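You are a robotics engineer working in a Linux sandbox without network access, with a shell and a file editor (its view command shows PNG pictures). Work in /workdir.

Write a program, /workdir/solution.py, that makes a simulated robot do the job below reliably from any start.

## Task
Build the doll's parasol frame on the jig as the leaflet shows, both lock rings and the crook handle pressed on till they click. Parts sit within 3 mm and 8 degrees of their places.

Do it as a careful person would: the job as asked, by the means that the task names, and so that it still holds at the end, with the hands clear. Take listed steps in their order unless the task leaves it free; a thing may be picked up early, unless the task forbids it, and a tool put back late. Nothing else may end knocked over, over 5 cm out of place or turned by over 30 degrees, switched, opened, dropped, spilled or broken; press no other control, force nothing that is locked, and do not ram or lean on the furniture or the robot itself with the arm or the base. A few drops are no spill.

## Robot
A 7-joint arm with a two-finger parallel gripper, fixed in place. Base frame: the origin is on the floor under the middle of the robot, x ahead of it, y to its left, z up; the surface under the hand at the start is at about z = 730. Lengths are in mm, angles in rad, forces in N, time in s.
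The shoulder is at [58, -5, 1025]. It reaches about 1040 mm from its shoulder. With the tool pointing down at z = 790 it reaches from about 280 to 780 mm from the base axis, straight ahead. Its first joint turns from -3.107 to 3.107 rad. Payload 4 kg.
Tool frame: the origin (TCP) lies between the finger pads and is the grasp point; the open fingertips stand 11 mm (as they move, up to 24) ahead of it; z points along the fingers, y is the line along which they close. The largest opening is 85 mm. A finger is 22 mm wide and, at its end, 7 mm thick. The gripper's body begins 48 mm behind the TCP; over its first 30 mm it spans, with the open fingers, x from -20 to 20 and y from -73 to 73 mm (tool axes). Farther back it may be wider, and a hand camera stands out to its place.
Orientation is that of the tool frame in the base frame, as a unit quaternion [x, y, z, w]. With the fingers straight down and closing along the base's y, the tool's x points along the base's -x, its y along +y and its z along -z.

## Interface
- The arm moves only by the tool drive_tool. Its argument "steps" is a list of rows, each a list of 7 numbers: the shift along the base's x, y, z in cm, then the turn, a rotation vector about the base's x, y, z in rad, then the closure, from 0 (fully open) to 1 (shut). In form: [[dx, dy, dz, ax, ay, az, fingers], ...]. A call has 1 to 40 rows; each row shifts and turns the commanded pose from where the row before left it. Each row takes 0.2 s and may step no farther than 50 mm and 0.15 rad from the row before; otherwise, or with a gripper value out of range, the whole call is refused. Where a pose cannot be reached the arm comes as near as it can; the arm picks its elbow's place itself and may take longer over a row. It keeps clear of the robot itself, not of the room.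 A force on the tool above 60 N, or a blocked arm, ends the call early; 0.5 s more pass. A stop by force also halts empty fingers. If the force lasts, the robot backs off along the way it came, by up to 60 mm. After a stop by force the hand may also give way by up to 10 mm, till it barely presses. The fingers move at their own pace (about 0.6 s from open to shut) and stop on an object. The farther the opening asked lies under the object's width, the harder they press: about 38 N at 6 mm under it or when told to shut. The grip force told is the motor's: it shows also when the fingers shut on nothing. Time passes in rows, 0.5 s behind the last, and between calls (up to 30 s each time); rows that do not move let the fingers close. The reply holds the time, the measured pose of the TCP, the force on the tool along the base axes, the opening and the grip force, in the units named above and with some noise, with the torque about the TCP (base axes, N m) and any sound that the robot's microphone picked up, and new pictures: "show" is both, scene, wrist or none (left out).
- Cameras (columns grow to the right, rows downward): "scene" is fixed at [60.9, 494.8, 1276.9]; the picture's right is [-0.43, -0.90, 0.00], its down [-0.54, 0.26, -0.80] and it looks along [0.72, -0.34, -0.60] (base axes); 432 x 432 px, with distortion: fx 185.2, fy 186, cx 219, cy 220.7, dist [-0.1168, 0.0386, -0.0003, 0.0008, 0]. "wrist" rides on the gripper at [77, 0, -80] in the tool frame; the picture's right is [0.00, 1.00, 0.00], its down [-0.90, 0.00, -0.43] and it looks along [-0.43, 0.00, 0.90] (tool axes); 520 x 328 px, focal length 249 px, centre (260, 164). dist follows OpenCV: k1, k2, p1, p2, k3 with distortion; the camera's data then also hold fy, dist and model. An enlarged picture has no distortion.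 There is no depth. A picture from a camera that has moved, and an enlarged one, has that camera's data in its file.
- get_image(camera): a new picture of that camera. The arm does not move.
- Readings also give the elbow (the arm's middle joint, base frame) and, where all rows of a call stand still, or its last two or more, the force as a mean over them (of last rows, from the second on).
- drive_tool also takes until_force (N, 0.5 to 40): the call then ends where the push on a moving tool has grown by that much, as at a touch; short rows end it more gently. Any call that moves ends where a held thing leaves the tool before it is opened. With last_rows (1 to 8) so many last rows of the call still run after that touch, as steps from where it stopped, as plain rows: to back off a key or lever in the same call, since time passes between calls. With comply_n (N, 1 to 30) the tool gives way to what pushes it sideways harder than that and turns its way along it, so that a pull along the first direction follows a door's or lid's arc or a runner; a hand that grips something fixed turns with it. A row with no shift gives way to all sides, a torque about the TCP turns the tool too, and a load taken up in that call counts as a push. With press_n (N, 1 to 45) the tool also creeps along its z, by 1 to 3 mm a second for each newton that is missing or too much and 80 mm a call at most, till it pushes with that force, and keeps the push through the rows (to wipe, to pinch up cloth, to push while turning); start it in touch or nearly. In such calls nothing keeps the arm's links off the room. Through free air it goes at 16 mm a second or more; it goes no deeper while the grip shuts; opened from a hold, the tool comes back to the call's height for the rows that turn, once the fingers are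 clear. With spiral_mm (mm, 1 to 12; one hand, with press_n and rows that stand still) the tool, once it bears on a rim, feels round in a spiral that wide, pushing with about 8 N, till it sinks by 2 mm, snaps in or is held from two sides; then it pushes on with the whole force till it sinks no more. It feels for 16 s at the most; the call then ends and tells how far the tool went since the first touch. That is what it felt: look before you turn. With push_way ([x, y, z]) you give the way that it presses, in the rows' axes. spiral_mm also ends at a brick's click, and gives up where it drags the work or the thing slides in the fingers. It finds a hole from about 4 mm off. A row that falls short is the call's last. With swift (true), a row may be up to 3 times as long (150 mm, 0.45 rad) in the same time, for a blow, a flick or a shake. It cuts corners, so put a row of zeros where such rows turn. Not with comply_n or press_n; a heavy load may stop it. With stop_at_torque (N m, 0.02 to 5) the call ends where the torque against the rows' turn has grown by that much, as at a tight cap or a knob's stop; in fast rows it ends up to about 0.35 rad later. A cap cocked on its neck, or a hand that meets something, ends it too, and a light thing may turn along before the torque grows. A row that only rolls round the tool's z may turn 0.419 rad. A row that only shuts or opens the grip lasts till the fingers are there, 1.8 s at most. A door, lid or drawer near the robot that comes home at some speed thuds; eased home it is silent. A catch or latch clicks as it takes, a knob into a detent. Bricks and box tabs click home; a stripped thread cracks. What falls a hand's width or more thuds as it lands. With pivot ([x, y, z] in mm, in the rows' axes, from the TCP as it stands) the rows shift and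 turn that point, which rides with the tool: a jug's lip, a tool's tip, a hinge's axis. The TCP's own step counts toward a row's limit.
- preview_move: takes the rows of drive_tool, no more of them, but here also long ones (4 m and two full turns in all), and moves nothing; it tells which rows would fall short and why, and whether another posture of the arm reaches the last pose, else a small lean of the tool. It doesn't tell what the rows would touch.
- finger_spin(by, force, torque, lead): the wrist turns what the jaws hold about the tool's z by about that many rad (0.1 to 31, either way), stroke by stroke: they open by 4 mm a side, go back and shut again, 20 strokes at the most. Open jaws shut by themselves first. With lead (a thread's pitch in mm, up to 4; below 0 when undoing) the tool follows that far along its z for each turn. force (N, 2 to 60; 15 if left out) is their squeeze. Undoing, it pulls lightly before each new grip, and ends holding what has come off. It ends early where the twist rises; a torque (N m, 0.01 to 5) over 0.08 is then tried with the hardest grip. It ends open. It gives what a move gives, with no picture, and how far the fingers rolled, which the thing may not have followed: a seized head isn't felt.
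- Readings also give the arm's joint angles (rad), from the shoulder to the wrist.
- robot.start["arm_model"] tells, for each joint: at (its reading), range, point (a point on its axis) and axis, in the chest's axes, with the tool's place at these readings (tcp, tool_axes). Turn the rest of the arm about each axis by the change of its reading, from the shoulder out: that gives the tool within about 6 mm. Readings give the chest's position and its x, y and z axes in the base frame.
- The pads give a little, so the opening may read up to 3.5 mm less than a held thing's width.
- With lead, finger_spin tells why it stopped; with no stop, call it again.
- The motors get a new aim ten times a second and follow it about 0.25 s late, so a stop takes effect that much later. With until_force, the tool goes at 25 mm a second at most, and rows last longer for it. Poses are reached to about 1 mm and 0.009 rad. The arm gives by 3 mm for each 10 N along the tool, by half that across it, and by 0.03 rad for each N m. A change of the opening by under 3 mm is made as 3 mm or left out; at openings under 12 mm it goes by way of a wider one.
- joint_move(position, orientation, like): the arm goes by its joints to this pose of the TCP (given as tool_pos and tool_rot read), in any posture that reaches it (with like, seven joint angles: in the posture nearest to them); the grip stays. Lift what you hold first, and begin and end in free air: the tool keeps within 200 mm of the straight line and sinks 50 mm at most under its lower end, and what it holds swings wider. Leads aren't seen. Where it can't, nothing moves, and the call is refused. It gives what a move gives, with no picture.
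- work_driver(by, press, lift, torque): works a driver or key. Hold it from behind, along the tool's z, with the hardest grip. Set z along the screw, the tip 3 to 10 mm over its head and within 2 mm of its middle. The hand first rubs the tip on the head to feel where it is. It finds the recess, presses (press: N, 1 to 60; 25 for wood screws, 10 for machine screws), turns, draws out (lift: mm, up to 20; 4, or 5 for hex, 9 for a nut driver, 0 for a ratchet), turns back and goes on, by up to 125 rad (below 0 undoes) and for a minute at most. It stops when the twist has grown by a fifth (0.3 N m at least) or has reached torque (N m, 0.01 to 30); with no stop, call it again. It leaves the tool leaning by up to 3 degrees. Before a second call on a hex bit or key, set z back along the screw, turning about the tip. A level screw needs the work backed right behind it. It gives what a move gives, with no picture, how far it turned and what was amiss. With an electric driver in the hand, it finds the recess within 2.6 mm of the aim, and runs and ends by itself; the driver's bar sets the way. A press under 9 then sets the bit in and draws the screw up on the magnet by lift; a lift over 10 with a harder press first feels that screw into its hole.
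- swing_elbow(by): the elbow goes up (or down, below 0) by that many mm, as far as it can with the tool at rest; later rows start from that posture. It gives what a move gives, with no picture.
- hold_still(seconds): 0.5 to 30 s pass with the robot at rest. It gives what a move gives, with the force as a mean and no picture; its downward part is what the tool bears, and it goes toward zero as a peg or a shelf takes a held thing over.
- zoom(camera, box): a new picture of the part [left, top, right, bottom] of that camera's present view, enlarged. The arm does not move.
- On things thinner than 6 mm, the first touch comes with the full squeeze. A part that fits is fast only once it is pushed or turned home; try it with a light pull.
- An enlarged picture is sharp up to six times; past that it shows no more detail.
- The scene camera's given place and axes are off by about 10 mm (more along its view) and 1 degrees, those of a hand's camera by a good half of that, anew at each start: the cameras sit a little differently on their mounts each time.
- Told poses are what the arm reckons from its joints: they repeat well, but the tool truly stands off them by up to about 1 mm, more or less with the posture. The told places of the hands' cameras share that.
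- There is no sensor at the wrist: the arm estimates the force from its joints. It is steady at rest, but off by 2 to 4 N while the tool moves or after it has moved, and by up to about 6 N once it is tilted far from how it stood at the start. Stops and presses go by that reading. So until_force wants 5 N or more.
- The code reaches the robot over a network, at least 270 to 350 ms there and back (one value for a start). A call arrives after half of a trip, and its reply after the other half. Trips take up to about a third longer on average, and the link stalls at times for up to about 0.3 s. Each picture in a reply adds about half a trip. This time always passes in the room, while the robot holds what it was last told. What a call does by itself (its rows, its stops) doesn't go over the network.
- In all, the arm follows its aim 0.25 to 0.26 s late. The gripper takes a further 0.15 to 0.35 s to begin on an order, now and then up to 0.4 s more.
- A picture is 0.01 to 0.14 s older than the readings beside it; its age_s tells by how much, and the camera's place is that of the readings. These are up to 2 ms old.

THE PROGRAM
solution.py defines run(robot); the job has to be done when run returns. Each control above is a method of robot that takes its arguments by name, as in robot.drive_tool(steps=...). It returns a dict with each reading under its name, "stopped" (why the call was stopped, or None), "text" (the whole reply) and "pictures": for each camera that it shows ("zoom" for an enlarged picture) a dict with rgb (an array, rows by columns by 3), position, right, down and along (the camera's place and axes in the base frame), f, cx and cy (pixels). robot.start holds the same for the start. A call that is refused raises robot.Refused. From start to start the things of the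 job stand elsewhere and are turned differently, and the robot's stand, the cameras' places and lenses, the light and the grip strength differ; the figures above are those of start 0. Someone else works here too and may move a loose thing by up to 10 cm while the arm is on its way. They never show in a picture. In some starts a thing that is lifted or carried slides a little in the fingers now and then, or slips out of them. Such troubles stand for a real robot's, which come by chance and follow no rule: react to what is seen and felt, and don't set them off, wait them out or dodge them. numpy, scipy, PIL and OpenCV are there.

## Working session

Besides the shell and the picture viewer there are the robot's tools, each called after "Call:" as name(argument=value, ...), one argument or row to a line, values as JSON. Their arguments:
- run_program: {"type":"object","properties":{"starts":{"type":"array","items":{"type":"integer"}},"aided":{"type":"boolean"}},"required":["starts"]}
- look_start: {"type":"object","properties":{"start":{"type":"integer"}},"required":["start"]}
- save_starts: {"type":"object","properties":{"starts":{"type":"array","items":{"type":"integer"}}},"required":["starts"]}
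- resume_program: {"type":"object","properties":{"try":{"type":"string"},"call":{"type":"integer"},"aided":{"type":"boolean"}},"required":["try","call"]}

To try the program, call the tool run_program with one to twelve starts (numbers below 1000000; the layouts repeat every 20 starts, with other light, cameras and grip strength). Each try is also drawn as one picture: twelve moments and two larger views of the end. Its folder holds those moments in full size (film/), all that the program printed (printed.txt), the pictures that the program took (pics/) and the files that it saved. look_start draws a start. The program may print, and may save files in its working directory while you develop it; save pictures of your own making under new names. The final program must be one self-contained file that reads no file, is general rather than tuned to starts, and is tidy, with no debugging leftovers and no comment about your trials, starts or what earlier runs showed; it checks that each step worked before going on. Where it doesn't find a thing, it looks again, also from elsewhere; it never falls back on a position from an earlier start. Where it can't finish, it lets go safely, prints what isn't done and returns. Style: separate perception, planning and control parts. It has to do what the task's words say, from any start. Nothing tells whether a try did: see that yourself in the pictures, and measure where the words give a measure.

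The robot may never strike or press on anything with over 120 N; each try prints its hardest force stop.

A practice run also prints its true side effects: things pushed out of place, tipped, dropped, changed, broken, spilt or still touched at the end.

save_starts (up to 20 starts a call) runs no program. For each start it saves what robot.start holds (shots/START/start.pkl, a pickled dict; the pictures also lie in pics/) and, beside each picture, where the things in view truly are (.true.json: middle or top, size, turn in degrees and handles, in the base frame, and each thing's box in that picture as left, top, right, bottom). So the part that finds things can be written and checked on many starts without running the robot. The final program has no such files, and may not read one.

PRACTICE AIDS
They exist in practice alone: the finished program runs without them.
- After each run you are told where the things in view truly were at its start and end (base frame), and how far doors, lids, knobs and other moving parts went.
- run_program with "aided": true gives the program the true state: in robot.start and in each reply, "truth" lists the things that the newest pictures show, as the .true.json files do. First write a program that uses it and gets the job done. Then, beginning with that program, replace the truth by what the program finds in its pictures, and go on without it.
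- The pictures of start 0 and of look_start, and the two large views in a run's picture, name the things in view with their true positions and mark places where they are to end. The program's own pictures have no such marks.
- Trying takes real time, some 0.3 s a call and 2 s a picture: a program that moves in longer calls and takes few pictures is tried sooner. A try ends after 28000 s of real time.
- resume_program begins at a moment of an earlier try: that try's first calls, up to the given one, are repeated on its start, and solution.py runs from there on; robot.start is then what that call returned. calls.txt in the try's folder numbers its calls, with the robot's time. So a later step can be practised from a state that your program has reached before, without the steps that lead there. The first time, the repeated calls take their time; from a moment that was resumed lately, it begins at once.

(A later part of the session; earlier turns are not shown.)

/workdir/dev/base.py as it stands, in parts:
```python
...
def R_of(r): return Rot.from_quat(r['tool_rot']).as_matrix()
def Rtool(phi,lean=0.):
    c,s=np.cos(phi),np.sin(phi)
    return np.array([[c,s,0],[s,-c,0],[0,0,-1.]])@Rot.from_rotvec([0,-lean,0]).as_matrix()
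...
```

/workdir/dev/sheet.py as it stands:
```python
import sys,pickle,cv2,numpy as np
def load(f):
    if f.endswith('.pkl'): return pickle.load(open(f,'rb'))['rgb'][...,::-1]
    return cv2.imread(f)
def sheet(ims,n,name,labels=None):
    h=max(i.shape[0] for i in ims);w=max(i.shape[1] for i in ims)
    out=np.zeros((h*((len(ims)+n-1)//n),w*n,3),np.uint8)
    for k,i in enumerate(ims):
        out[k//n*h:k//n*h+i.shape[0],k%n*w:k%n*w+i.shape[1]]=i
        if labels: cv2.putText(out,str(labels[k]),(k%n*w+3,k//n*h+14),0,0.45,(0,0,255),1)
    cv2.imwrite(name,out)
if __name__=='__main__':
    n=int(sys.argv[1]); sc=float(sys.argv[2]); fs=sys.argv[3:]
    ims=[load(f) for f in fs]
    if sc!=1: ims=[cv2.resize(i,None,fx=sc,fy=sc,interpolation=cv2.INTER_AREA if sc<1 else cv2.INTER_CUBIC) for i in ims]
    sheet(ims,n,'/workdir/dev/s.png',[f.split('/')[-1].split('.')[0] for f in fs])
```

```bash
cd /workdir; cut -c1-175 runs/008_start10/moves.txt | head -24; tail -3 runs/008_start10/moves.txt
```

```text
[505. 183. 998.] 170 2 err [-0.   0.2 -0.4] [-0.002  0.007  0.   ] [-0.19, 0.642, -1.045, 1.442, 0.586, 1.36, 2.087] None [-0.8, 1.6, -1.6] 1.3
[544. 222. 998.] 100 2 err [0.  0.7 0.3] [-0.001  0.003 -0.003] [0.108, 0.668, -0.674, 1.197, 0.433, 1.428, 1.0] None [-1.0, 0.5, -1.7] 4.5
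[ 549.  174. 1003.] 10 -10 err [0.4 0.7 0.5] [-0.001 -0.001  0.002] [0.14, 0.442, -0.337, 1.475, 0.213, 1.089, -0.344] None [0.6, 0.8, -2.2] 8.5
[ 551.  178. 1003.] -80 -10 err [-0.3  0.8  0.5] [-0.007 -0.001  0.   ] [0.475, 0.572, 0.049, 1.223, 0.147, 1.395, -1.859] None [-0.8, -0.3, -1.3] 12.3
[511. 151. 998.] -150 2 err [-0.5 -0.3  0.4] [-0.     0.002 -0.005] [0.517, 0.41, 0.297, 1.506, -0.134, 1.208, -2.822] None [0.3, 0.0, -0.3] 15.5
[511. 160. 991.] -160 51 err [0.  0.3 0.7] [-0.001  0.006 -0.004] [-0.452, 0.23, -0.902, 2.361, -0.621, -0.319, -2.463] None [0.1, 1.4, -1.7] 19.6
[ 570.  181. 1015.] -160 11 err [-0.9  1.   0.4] [-0.004  0.006 -0.002] [-0.311, 0.988, -1.644, 1.374, -2.004, -1.609, -0.775] None [-0.4, -0.3, -2.8] 24.9
[552. 132. 991.] -90 51 err [-0.4  0.9  0.1] [-0.002  0.003  0.003] [-0.726, 1.611, -2.138, 1.532, -2.094, -1.452, 0.653] None [-0.8, 1.8, -1.1] 28.6
[552. 132. 991.] -90 51 err [-0.4  1.   0.1] [-0.002  0.003  0.003] [-0.726, 1.611, -2.138, 1.532, -2.094, -1.45, 0.653] None [-0.8, 2.0, -1.1] 30.2
[552.  73. 975.] -90 41 err [-0.7  0.8  0.4] [ 0.005  0.005 -0.004] [-0.773, 1.546, -2.112, 1.487, -2.07, -1.59, 0.696] None [-0.5, 0.2, -2.1] 31.5
[552.  73. 899.] -90 41 err [-0.3  1.4  0.4] [ 0.     0.003 -0.003] [-0.801, 1.676, -2.039, 1.569, -1.972, -1.524, 0.737] None [-1.4, 1.9, -1.1] 32.8
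[552.  18. 875.] -90 31 err [-0.5  0.3  0. ] [-0.001  0.002 -0.002] [-0.836, 1.623, -1.988, 1.552, -1.913, -1.618, 0.784] None [1.1, -1.1, -2.0] 34.7
[552.  18. 975.] -90 31 err [0.1 1.7 0.1] [-0.003  0.002 -0.001] [-0.796, 1.45, -2.077, 1.428, -2.042, -1.717, 0.752] None [-0.8, -0.4, -3.0] 36.9
[526.  36. 975.] -160 31 err [0.1 1.  0. ] [ 0.002 -0.002 -0.009] [-1.007, 0.949, -1.773, 2.058, -1.803, -1.056, -0.862] None [0.5, 1.1, -0.4] 39.6
[526.  36. 875.] -160 31 err [-0.3  1.5  0.6] [ 0.005 -0.001 -0.004] [-0.925, 1.077, -1.541, 2.206, -1.463, -0.953, -1.096] None [0.2, 0.2, -1.7] 41.1
[596.  61. 868.] -160 -9 err [-0.6  1.1  0.4] [0.003 0.003 0.001] [-0.354, 1.187, -1.335, 1.192, -2.084, -1.653, -0.429] None [-0.4, 0.2, -1.8] 43.6
[596.  61. 975.] -160 -9 err [-0.8  1.8  0.8] [-0.    -0.001 -0.   ] [-0.311, 1.058, -1.388, 1.014, -2.154, -1.843, -0.351] None [-0.7, -0.3, -2.5] 45.7
[486. -57. 975.] -160 -9 err [-0.7  1.   0.3] [-0.    -0.003 -0.   ] [-0.777, 0.97, -1.552, 1.497, -2.227, -1.742, -0.377] None [-0.7, -0.6, -0.9] 47.6
[486. -57. 853.] -160 -9 err [-0.7  1.5  0. ] [-0.001  0.003 -0.   ] [-0.766, 1.134, -1.424, 1.674, -2.072, -1.536, -0.478] None [-0.4, 0.3, -0.2] 49.2
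[408. -85. 858.] -160 36 err [-0.4  2.3  0.5] [ 0.001  0.    -0.   ] [-1.541, 1.276, -1.698, 2.505, -1.412, -0.922, -0.792] None [1.4, 1.8, -1.2] 51.8
[408. -85. 975.] -160 36 err [-0.9  1.7  0.5] [-0.002  0.002 -0.005] [-1.656, 1.084, -2.049, 2.313, -1.944, -0.993, -0.517] None [-2.2, 2.2, -1.3] 53.9
[ 454. -107.  975.] -70 36 err [-0.3  1.8 -0.1] [ 0.002 -0.001  0.   ] [-1.08, 1.398, -1.923, 1.361, -2.344, -1.883, 1.356] None [0.1, 1.0, -0.4] 57.2
[ 454. -107.  858.] -70 36 err [0.  1.8 0.2] [ 0.005  0.    -0.001] [-1.129, 1.536, -1.747, 1.485, -2.229, -1.707, 1.456] None [0.4, 1.0, -1.6] 58.6
[ 454. -107.  975.] -70 36 err [0.3 2.  0.4] [ 0.    -0.002 -0.002] [-1.096, 1.358, -1.864, 1.361, -2.382, -1.843, 1.395] None [0.0, 0.1, -2.3] 60.8
[455. 441. 975.] -97 -9 err [ -1.   -1.6 -27.3] [-0.049  0.783  2.517] [0.988, 1.162, 0.201, 0.295, -3.049, -2.051, -3.047] None [2.2, 0.8, -0.7] 224.2
[412. 424. 975.] -7 1 err [ 0.1 -0.4 -0.6] [-0.342 -0.106  2.609] [0.873, 0.534, -0.215, 1.429, -2.744, -1.079, -1.857] None [-0.3, 0.8, -1.9] 227.4
[412. 424. 850.] -7 1 err [ 0.3  0.1 -0.2] [-0.345 -0.1    2.611] [0.904, 0.688, -0.164, 1.599, -2.644, -0.778, -2.002] None [-1.7, 0.8, -0.5] 228.9
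```

```bash
cd /workdir; d=runs/008_start10; python3 dev/sheet.py 3 1 $d/{jig2,stick0,stick1,foot0,fork0,fork1,fork2,notch1,runner1,ring1,sleeve1,collar1}.pkl; ls $d/*.pkl | wc -l
```

```text
42
```

View /workdir/dev/s.png

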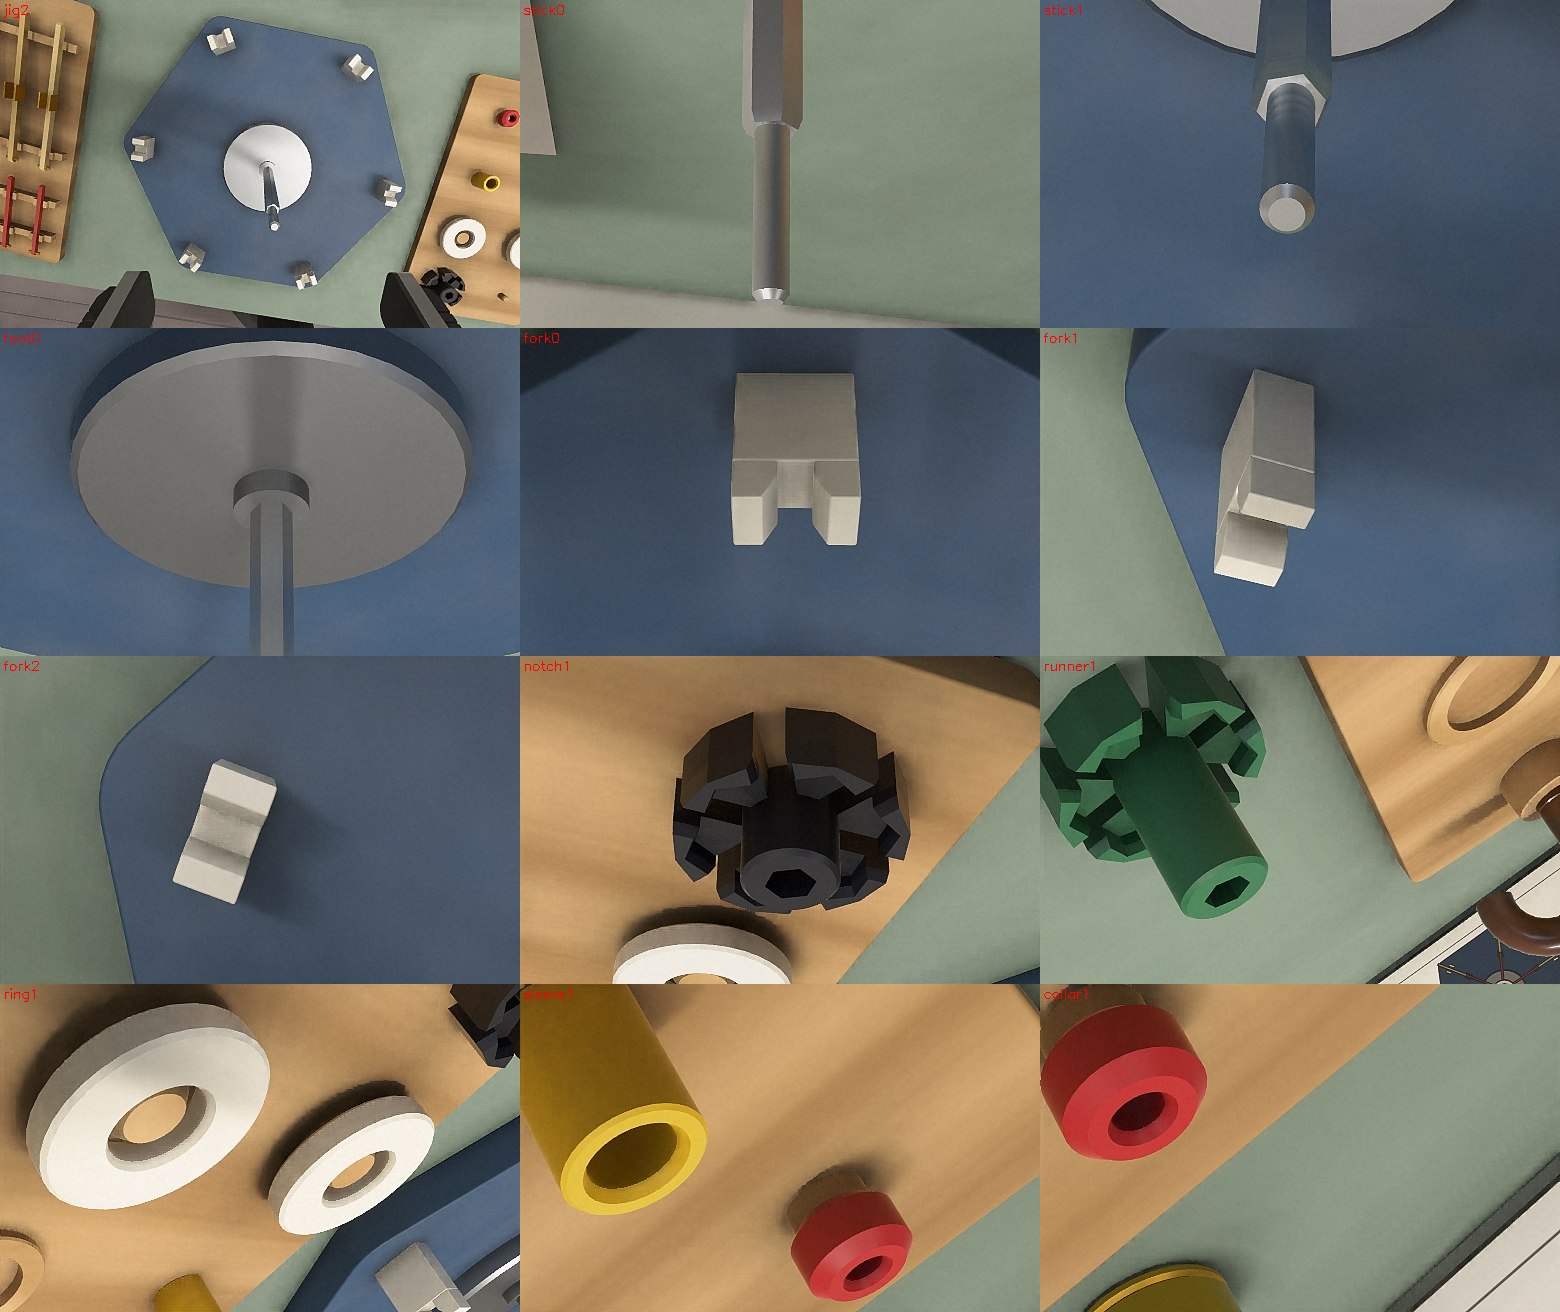

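```bash
cd /workdir
python3 - <<'E'
import pickle,numpy as np,sys,glob
sys.path.insert(0,'dev')
from base import *
np.set_printoptions(precision=4,suppress=True,linewidth=150)
Ps=[];Rs=[];E=[]
m=pickle.load(open('shots/10/start.pkl','rb'))['arm_model']
P=np.array(m['point']); print(np.linalg.norm(P[3]-P[1]),np.linalg.norm(P[5]-P[3]),np.linalg.norm(np.array(m['tcp'])-P[5]))
rz=lambda a:Rot.from_euler('z',a).as_matrix(); ry=lambda a:Rot.from_euler('y',a).as_matrix()
for f in sorted(glob.glob('runs/008_start10/*.pkl')):
    w=pickle.load(open(f,'rb')); R=R_of(w)
    Rc=np.array([w['right'],w['down'],w['along']]).T
    Ps.append(R.T@(w['position']-w['tool_pos'])); Rs.append(Rot.from_matrix(R.T@Rc).as_rotvec())
    q=w['joint angles']
    A=rz(q[0])@ry(q[1]);B=A@rz(-q[2])@ry(q[3]);C=B@rz(-q[4])@ry(q[5])@rz(np.pi-q[6])
    p=np.array([60,0,1024.8])+A@[0,-11.8,420.8]+B@[0,-12.8,314.3]+C@[0,0,309.5]
    E.append(np.r_[p-w['tool_pos'],Rot.from_matrix(C@R.T).as_rotvec()])
print(np.median(Ps,0),np.std(Ps,0),np.std(Rs,0));print(Rot.from_rotvec(np.mean(Rs,0)).as_matrix())
print(np.mean(E,0),np.std(E,0))
print(np.array(Ps)[:12])
E
```

```text
420.8599291925996 314.3850505351678 309.5004038769578
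[ 77.1403   0.4407 -79.9776] [0.57   0.5246 0.4477] [0.0021 0.0019 0.0014]
[[ 0.0014 -0.9029 -0.4298]
 [ 1.      0.0011  0.0009]
 [-0.0003 -0.4298  0.9029]]
[  6.2576 -11.7411 -14.0272   0.0001   0.0001  -0.0001] [ 8.8105 10.1615  9.6455  0.0012  0.001   0.0014]
[[ 77.6863   0.2202 -80.1949]
 [ 76.4214   1.1116 -79.8789]
 [ 77.7403   0.1882 -80.5543]
 [ 77.3761   0.643  -80.311 ]
 [ 77.7133   0.7    -80.2569]
 [ 77.7417   0.7403 -80.119 ]
 [ 76.8372   0.4972 -79.7757]
 [ 77.0583   0.6367 -80.6601]
 [ 77.2258   0.8843 -79.546 ]
 [ 76.0988   0.4472 -79.9854]
 [ 75.8904   0.0133 -79.8007]
 [ 77.1683   1.1016 -79.7825]]
```

```bash
cd /workdir; python3 - <<'E'
import pickle,numpy as np,sys,glob
sys.path.insert(0,'dev')
from base import *
np.set_printoptions(precision=2,suppress=True,linewidth=150)
rz=lambda a:Rot.from_euler('z',a).as_matrix(); ry=lambda a:Rot.from_euler('y',a).as_matrix()
M=[];Y=[]
for f in sorted(glob.glob('runs/008_start10/*.pkl')):
    w=pickle.load(open(f,'rb'));q=w['joint angles']
    A=rz(q[0])@ry(q[1]);B=A@rz(-q[2])@ry(q[3]);C=B@rz(-q[4])@ry(q[5])@rz(np.pi-q[6])
    M.append(np.c_[np.eye(3),A,B,C]);Y.append(w['tool_pos'])
M=np.vstack(M);Y=np.concatenate(Y);x=np.linalg.lstsq(M,Y,rcond=None)[0];print(x,np.std(M@x-Y))
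E
cat > dev/e1.py <<'E'
def run(robot):
    f=open('log.txt','w')
    def rep(tag,r): print(tag,r['time'],r['tool_pos'],r['tool_rot'],r['joint angles'],r['force'],r['width'],r['stopped'],file=f)
    def pic(tag):
        w=robot.get_image(camera='wrist')['pictures']['wrist']
        Rc=np.array([w['right'],w['down'],w['along']]).T
        R=Rc@np.array([[0,-0.9029,-0.4298],[1,0,0],[0,-0.4298,0.9029]]).T
        print(tag,'pic->',np.round(w['position']-R@[77,0,-80],2),np.round(Rot.from_matrix(R).as_quat(),4),file=f)
    rep('start',robot.start); pic('s')
    for i in range(3): rep('hold',robot.hold_still(seconds=0.5))
    pic('s')
    rep('mv',robot.drive_tool(steps=[[4,0,0,0,0,0.1,0]]*3)); pic('a'); pic('b'); rep('hold',robot.hold_still(seconds=0.5)); pic('c')
    for i in range(4): rep('zero',robot.drive_tool(steps=[[0,0,0,0,0,0,0]]))
    for i in range(4): rep('0.3mm',robot.drive_tool(steps=[[0.03,0,0,0,0,0,0]]))
    pic('d')
    rep('back',robot.drive_tool(steps=[[-4,0,0,0,0,-0.1,0]]*3+[[0]*7]*2)); pic('e')
    for like,p,phi,lean in (([0.4,0.5,0,1.5,0,1.2,0],[500,300,950],0.5,0),([0.4,0.5,0.8,1.5,0,1.2,0],[500,300,950],0.5,0),([0,0.5,0,1.5,1,1.2,-1.5],[550,170,990],-2.0,0.65)):
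        r=robot.joint_move(position=p,orientation=[float(x) for x in Rot.from_matrix(Rtool(phi,lean)).as_quat()],like=like); rep('jm',r); pic('jm')
        rep('dn',robot.drive_tool(steps=[[0,0,-1,0,0,0,0]]*2)); rep('still',robot.drive_tool(steps=[[0]*7]*10))
    print(r['text'],file=f)
    print(robot.preview_move(steps=[[0,-30,0,0,0,0,0]]),file=f)
E
cat dev/base.py dev/e1.py > solution.py
```

```text
[  60.11    0.1  1024.55   -0.21  -11.87  420.68   -0.35   12.7   314.42   -0.06   -0.11  309.51] 0.3694415689562691
```

Call:
run_program(
  starts=[19],
  aided=true,
)

```text
start 19: the program ran to its end; ended at 51 s after 34 calls; force stops 0; side effects: none; picture: runs/009_start19/film.png
truly, at the start (base frame, mm): short black notch middle [407.0, -197.0, 742.0], turned 103.0 degrees; yellow stop sleeve middle [582.0, -23.0, 753.0], turned -90.0 degrees; tall green runner middle [718.0, -61.0, 752.0], turned 25.0 degrees; gold tip cup middle [610.0, -190.0, 736.0], turned -172.0 degrees; red collar middle [652.0, -23.0, 751.0], turned -90.0 degrees; long bamboo rib middle [596.0, 610.0, 760.0], turned 5.0 degrees; long bamboo rib middle [599.0, 576.0, 760.0], turned 5.0 degrees; long bamboo rib middle [603.0, 543.0, 760.0], turned 5.0 degrees; long bamboo rib middle [606.0, 509.0, 760.0], turned 5.0 degrees; long bamboo rib middle [609.0, 475.0, 760.0], turned 5.0 degrees; long bamboo rib middle [612.0, 441.0, 760.0], turned 5.0 degrees; white lock ring middle [512.0, -23.0, 752.0], turned -90.0 degrees; white lock ring middle [512.0, -107.0, 752.0], turned -90.0 degrees; crook handle middle [652.0, -115.0, 774.0], turned -90.0 degrees; hub board middle [547.0, -65.0, 743.0], turned -90.0 degrees; frame leaflet middle [893.0, 1.0, 863.0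], turned -84.0 degrees
truly, at the end (base frame, mm): short black notch middle [407.0, -197.0, 742.0], turned 103.0 degrees; tall green runner middle [718.0, -61.0, 752.0], turned 25.0 degrees; gold tip cup middle [610.0, -190.0, 736.0], turned -172.0 degrees; long bamboo rib middle [596.0, 610.0, 760.0], turned 5.0 degrees; red stretcher middle [458.0, 597.0, 755.0], turned 5.0 degrees; long bamboo rib middle [599.0, 576.0, 760.0], turned 5.0 degrees; red stretcher middle [461.0, 563.0, 755.0], turned 5.0 degrees; long bamboo rib middle [603.0, 543.0, 760.0], turned 5.0 degrees; red stretcher middle [464.0, 529.0, 755.0], turned 5.0 degrees; long bamboo rib middle [606.0, 509.0, 760.0], turned 5.0 degrees; red stretcher middle [468.0, 496.0, 755.0], turned 5.0 degrees; long bamboo rib middle [609.0, 475.0, 760.0], turned 5.0 degrees; red stretcher middle [471.0, 462.0, 755.0], turned 5.0 degrees; long bamboo rib middle [612.0, 441.0, 760.0], turned 5.0 degrees; red stretcher middle [474.0, 428.0, 755.0], turned 5.0 degrees; white lock ring middle [512.0, -23.0, 752.0], turned -90.0 degrees
```

```bash
cd /workdir; cat runs/009_start19/log.txt | cut -c1-400
```

```text
start 0.0 [519.1, -161.3, 1013.5] [-0.001, 1.0, 0.0, 0.0] [0.091, 0.503, 0.705, 1.4, -0.325, 1.358, -2.52] [0.0, 0.0, 0.0] 85.1 None
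s pic-> [ 519.14 -161.78 1013.64] [-1.0e-04  1.0e+00  1.3e-03  3.0e-04]
hold 1.7 [519.0, -161.5, 1013.5] [-0.001, 1.0, 0.0, 0.0] [0.091, 0.503, 0.705, 1.4, -0.325, 1.358, -2.52] [0.0, -0.2, -0.1] 85.1 None
hold 3.1 [519.0, -161.5, 1013.5] [-0.001, 1.0, 0.0, 0.0] [0.091, 0.503, 0.705, 1.4, -0.325, 1.358, -2.52] [-0.1, 0.0, 0.0] 85.1 None
hold 4.4 [519.0, -161.5, 1013.5] [-0.001, 1.0, 0.0, 0.0] [0.091, 0.503, 0.705, 1.4, -0.325, 1.358, -2.52] [0.0, -0.2, -0.1] 85.1 None
s pic-> [ 519.29 -161.86 1013.78] [-3.0e-04  1.0e+00  1.2e-03  5.0e-04]
mv 6.3 [638.9, -162.3, 1013.5] [-0.15, 0.989, 0.001, -0.003] [-0.051, 0.785, 0.588, 0.857, -0.401, 1.593, -2.358] [-0.7, -1.0, -0.4] 85.1 None
a pic-> [ 639.91 -161.54 1013.62] [-1.503e-01  9.886e-01  5.000e-04 -6.000e-04]
b pic-> [ 639.86 -161.47 1013.55] [-1.502e-01  9.887e-01  5.000e-04 -4.000e-04]
hold 8.6 [639.2, -161.2, 1013.2] [-0.15, 0.989, -0.001, -0.002] [-0.047, 0.782, 0.588, 0.864, -0.4, 1.587, -2.356] [-0.9, -0.8, 0.1] 85.1 None
c pic-> [ 639.87 -161.48 1013.57] [-1.502e-01  9.887e-01  4.000e-04 -3.000e-04]
zero 10.1 [639.2, -161.2, 1013.2] [-0.15, 0.989, -0.001, -0.001] [-0.047, 0.782, 0.588, 0.864, -0.4, 1.587, -2.356] [-0.8, -0.8, 0.1] 85.1 None
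zero 11.1 [639.2, -161.2, 1013.2] [-0.15, 0.989, -0.001, -0.001] [-0.047, 0.782, 0.588, 0.864, -0.4, 1.587, -2.356] [-0.9, -0.7, 0.1] 85.1 None
zero 12.1 [639.2, -161.2, 1013.2] [-0.15, 0.989, -0.001, -0.001] [-0.047, 0.782, 0.588, 0.864, -0.4, 1.587, -2.356] [-0.8, -0.8, 0.2] 85.1 None
zero 13.1 [639.2, -161.2, 1013.2] [-0.15, 0.989, -0.001, -0.001] [-0.047, 0.782, 0.588, 0.864, -0.4, 1.587, -2.356] [-0.8, -0.7, 0.1] 85.1 None
0.3mm 14.2 [639.2, -161.2, 1013.2] [-0.15, 0.989, -0.001, -0.001] [-0.047, 0.782, 0.588, 0.864, -0.4, 1.587, -2.356] [-0.8, -0.7, 0.2] 85.1 None
0.3mm 15.2 [639.2, -161.2, 1013.2] [-0.15, 0.989, -0.001, -0.001] [-0.047, 0.782, 0.588, 0.864, -0.4, 1.587, -2.356] [-0.8, -0.8, 0.2] 85.1 None
0.3mm 16.2 [640.1, -161.6, 1013.2] [-0.15, 0.989, -0.001, -0.001] [-0.049, 0.785, 0.588, 0.859, -0.401, 1.588, -2.358] [-1.0, -1.3, -0.5] 85.1 None
0.3mm 17.2 [640.0, -161.5, 1013.2] [-0.15, 0.989, -0.001, -0.001] [-0.049, 0.785, 0.588, 0.859, -0.401, 1.588, -2.358] [-0.9, -1.3, -0.5] 85.1 None
d pic-> [ 640.56 -161.83 1013.57] [-1.504e-01  9.886e-01  5.000e-04 -3.000e-04]
back 19.5 [520.1, -161.3, 1013.6] [0.0, 1.0, 0.002, 0.0] [0.089, 0.504, 0.705, 1.396, -0.33, 1.361, -2.517] [-0.5, -1.6, -0.7] 85.1 None
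e pic-> [ 520.72 -161.97 1013.82] [-3.e-04  1.e+00  3.e-03  8.e-04]
jm 27.9 [499.3, 300.2, 950.1] [0.969, 0.248, 0.0, 0.001] [0.572, 0.604, -0.044, 1.332, 0.028, 1.208, -0.117] [-0.3, -1.0, 0.5] 85.1 None
jm pic-> [499.79 300.09 949.8 ] [ 9.690e-01  2.472e-01  6.000e-04 -4.000e-04]
dn 29.7 [499.6, 300.4, 929.4] [0.969, 0.248, -0.001, 0.001] [0.572, 0.625, -0.044, 1.363, 0.03, 1.155, -0.119] [0.5, -1.4, -0.1] 85.1 None
still 32.5 [499.6, 300.4, 929.8] [0.969, 0.248, 0.0, 0.001] [0.572, 0.623, -0.044, 1.365, 0.03, 1.155, -0.119] [0.4, -1.4, 0.1] 85.1 None
jm 34.6 [499.8, 300.2, 949.9] [0.969, 0.247, 0.0, 0.001] [0.817, 0.616, 0.386, 1.342, -0.232, 1.227, 0.08] [-0.3, -0.2, -0.5] 85.1 None
jm pic-> [500.09 299.83 949.92] [ 9.692e-01  2.462e-01  5.000e-04 -4.000e-04]
dn 36.3 [500.1, 299.6, 929.8] [0.969, 0.246, -0.001, 0.001] [0.812, 0.637, 0.377, 1.375, -0.237, 1.176, 0.087] [-0.4, -1.3, 0.6] 85.1 None
still 39.1 [499.9, 299.7, 930.1] [0.969, 0.246, 0.0, 0.001] [0.812, 0.635, 0.377, 1.377, -0.237, 1.175, 0.087] [-0.1, -2.2, 0.6] 85.1 None
jm 45.8 [549.9, 170.0, 990.0] [-0.513, 0.796, 0.174, 0.268] [-0.552, 0.501, -0.789, 1.782, -0.332, 0.663, -1.876] [-1.3, -2.9, 0.7] 85.1 None
jm pic-> [550.54 169.82 990.43] [-0.5131  0.796   0.1747  0.2695]
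dn 47.4 [549.6, 170.7, 969.5] [-0.514, 0.796, 0.175, 0.268] [-0.543, 0.536, -0.782, 1.815, -0.332, 0.607, -1.85] [-0.8, -3.4, 2.7] 85.1 None
still 50.3 [549.8, 170.4, 970.0] [-0.513, 0.796, 0.174, 0.268] [-0.541, 0.534, -0.78, 1.815, -0.332, 0.607, -1.852] [-1.2, -3.2, 2.7] 85.1 None
time: 45.8
tool_pos: [549.9, 170.0, 990.0]
tool_rot: [-0.513, 0.796, 0.174, 0.268]
force: [-1.3, -2.9, 0.7]
moment: [0.41, -0.14, -0.06]
width: 85.1
gripper_force: 0.0
joint angles: [-0.552, 0.501, -0.789, 1.782, -0.332, 0.663, -1.876]
elbow: [225.1, -110.0, 1395.9]
chest position: [-0.0, 0.1, 1024.9]
chest axes: [[1.0, 0.0, 0.0], [0.0, 1.0, 0.0], [0.0, 0.0, 1.0]]
{'stopped': None, 'text': 'every row is in reach', 'every row is in reach': '', 'truth': [{'name': 'short black notch', 'centre': [407.0, -197.0, 742.0], 'size': [50.0, 51.0, 24.0], 'yaw': 103.0, 'tilt': 0, 'foot_top_z': [730.0, 754.0]}, {'name': 'tall green runner', 'centre': [718.0, -61.0, 752.0], 'size': [50.0, 51.0, 44.0], 'yaw': 25.0, 'tilt': 0, 'foot_top_z': [730.0, 774.0]}, {'name': 'gold t
```

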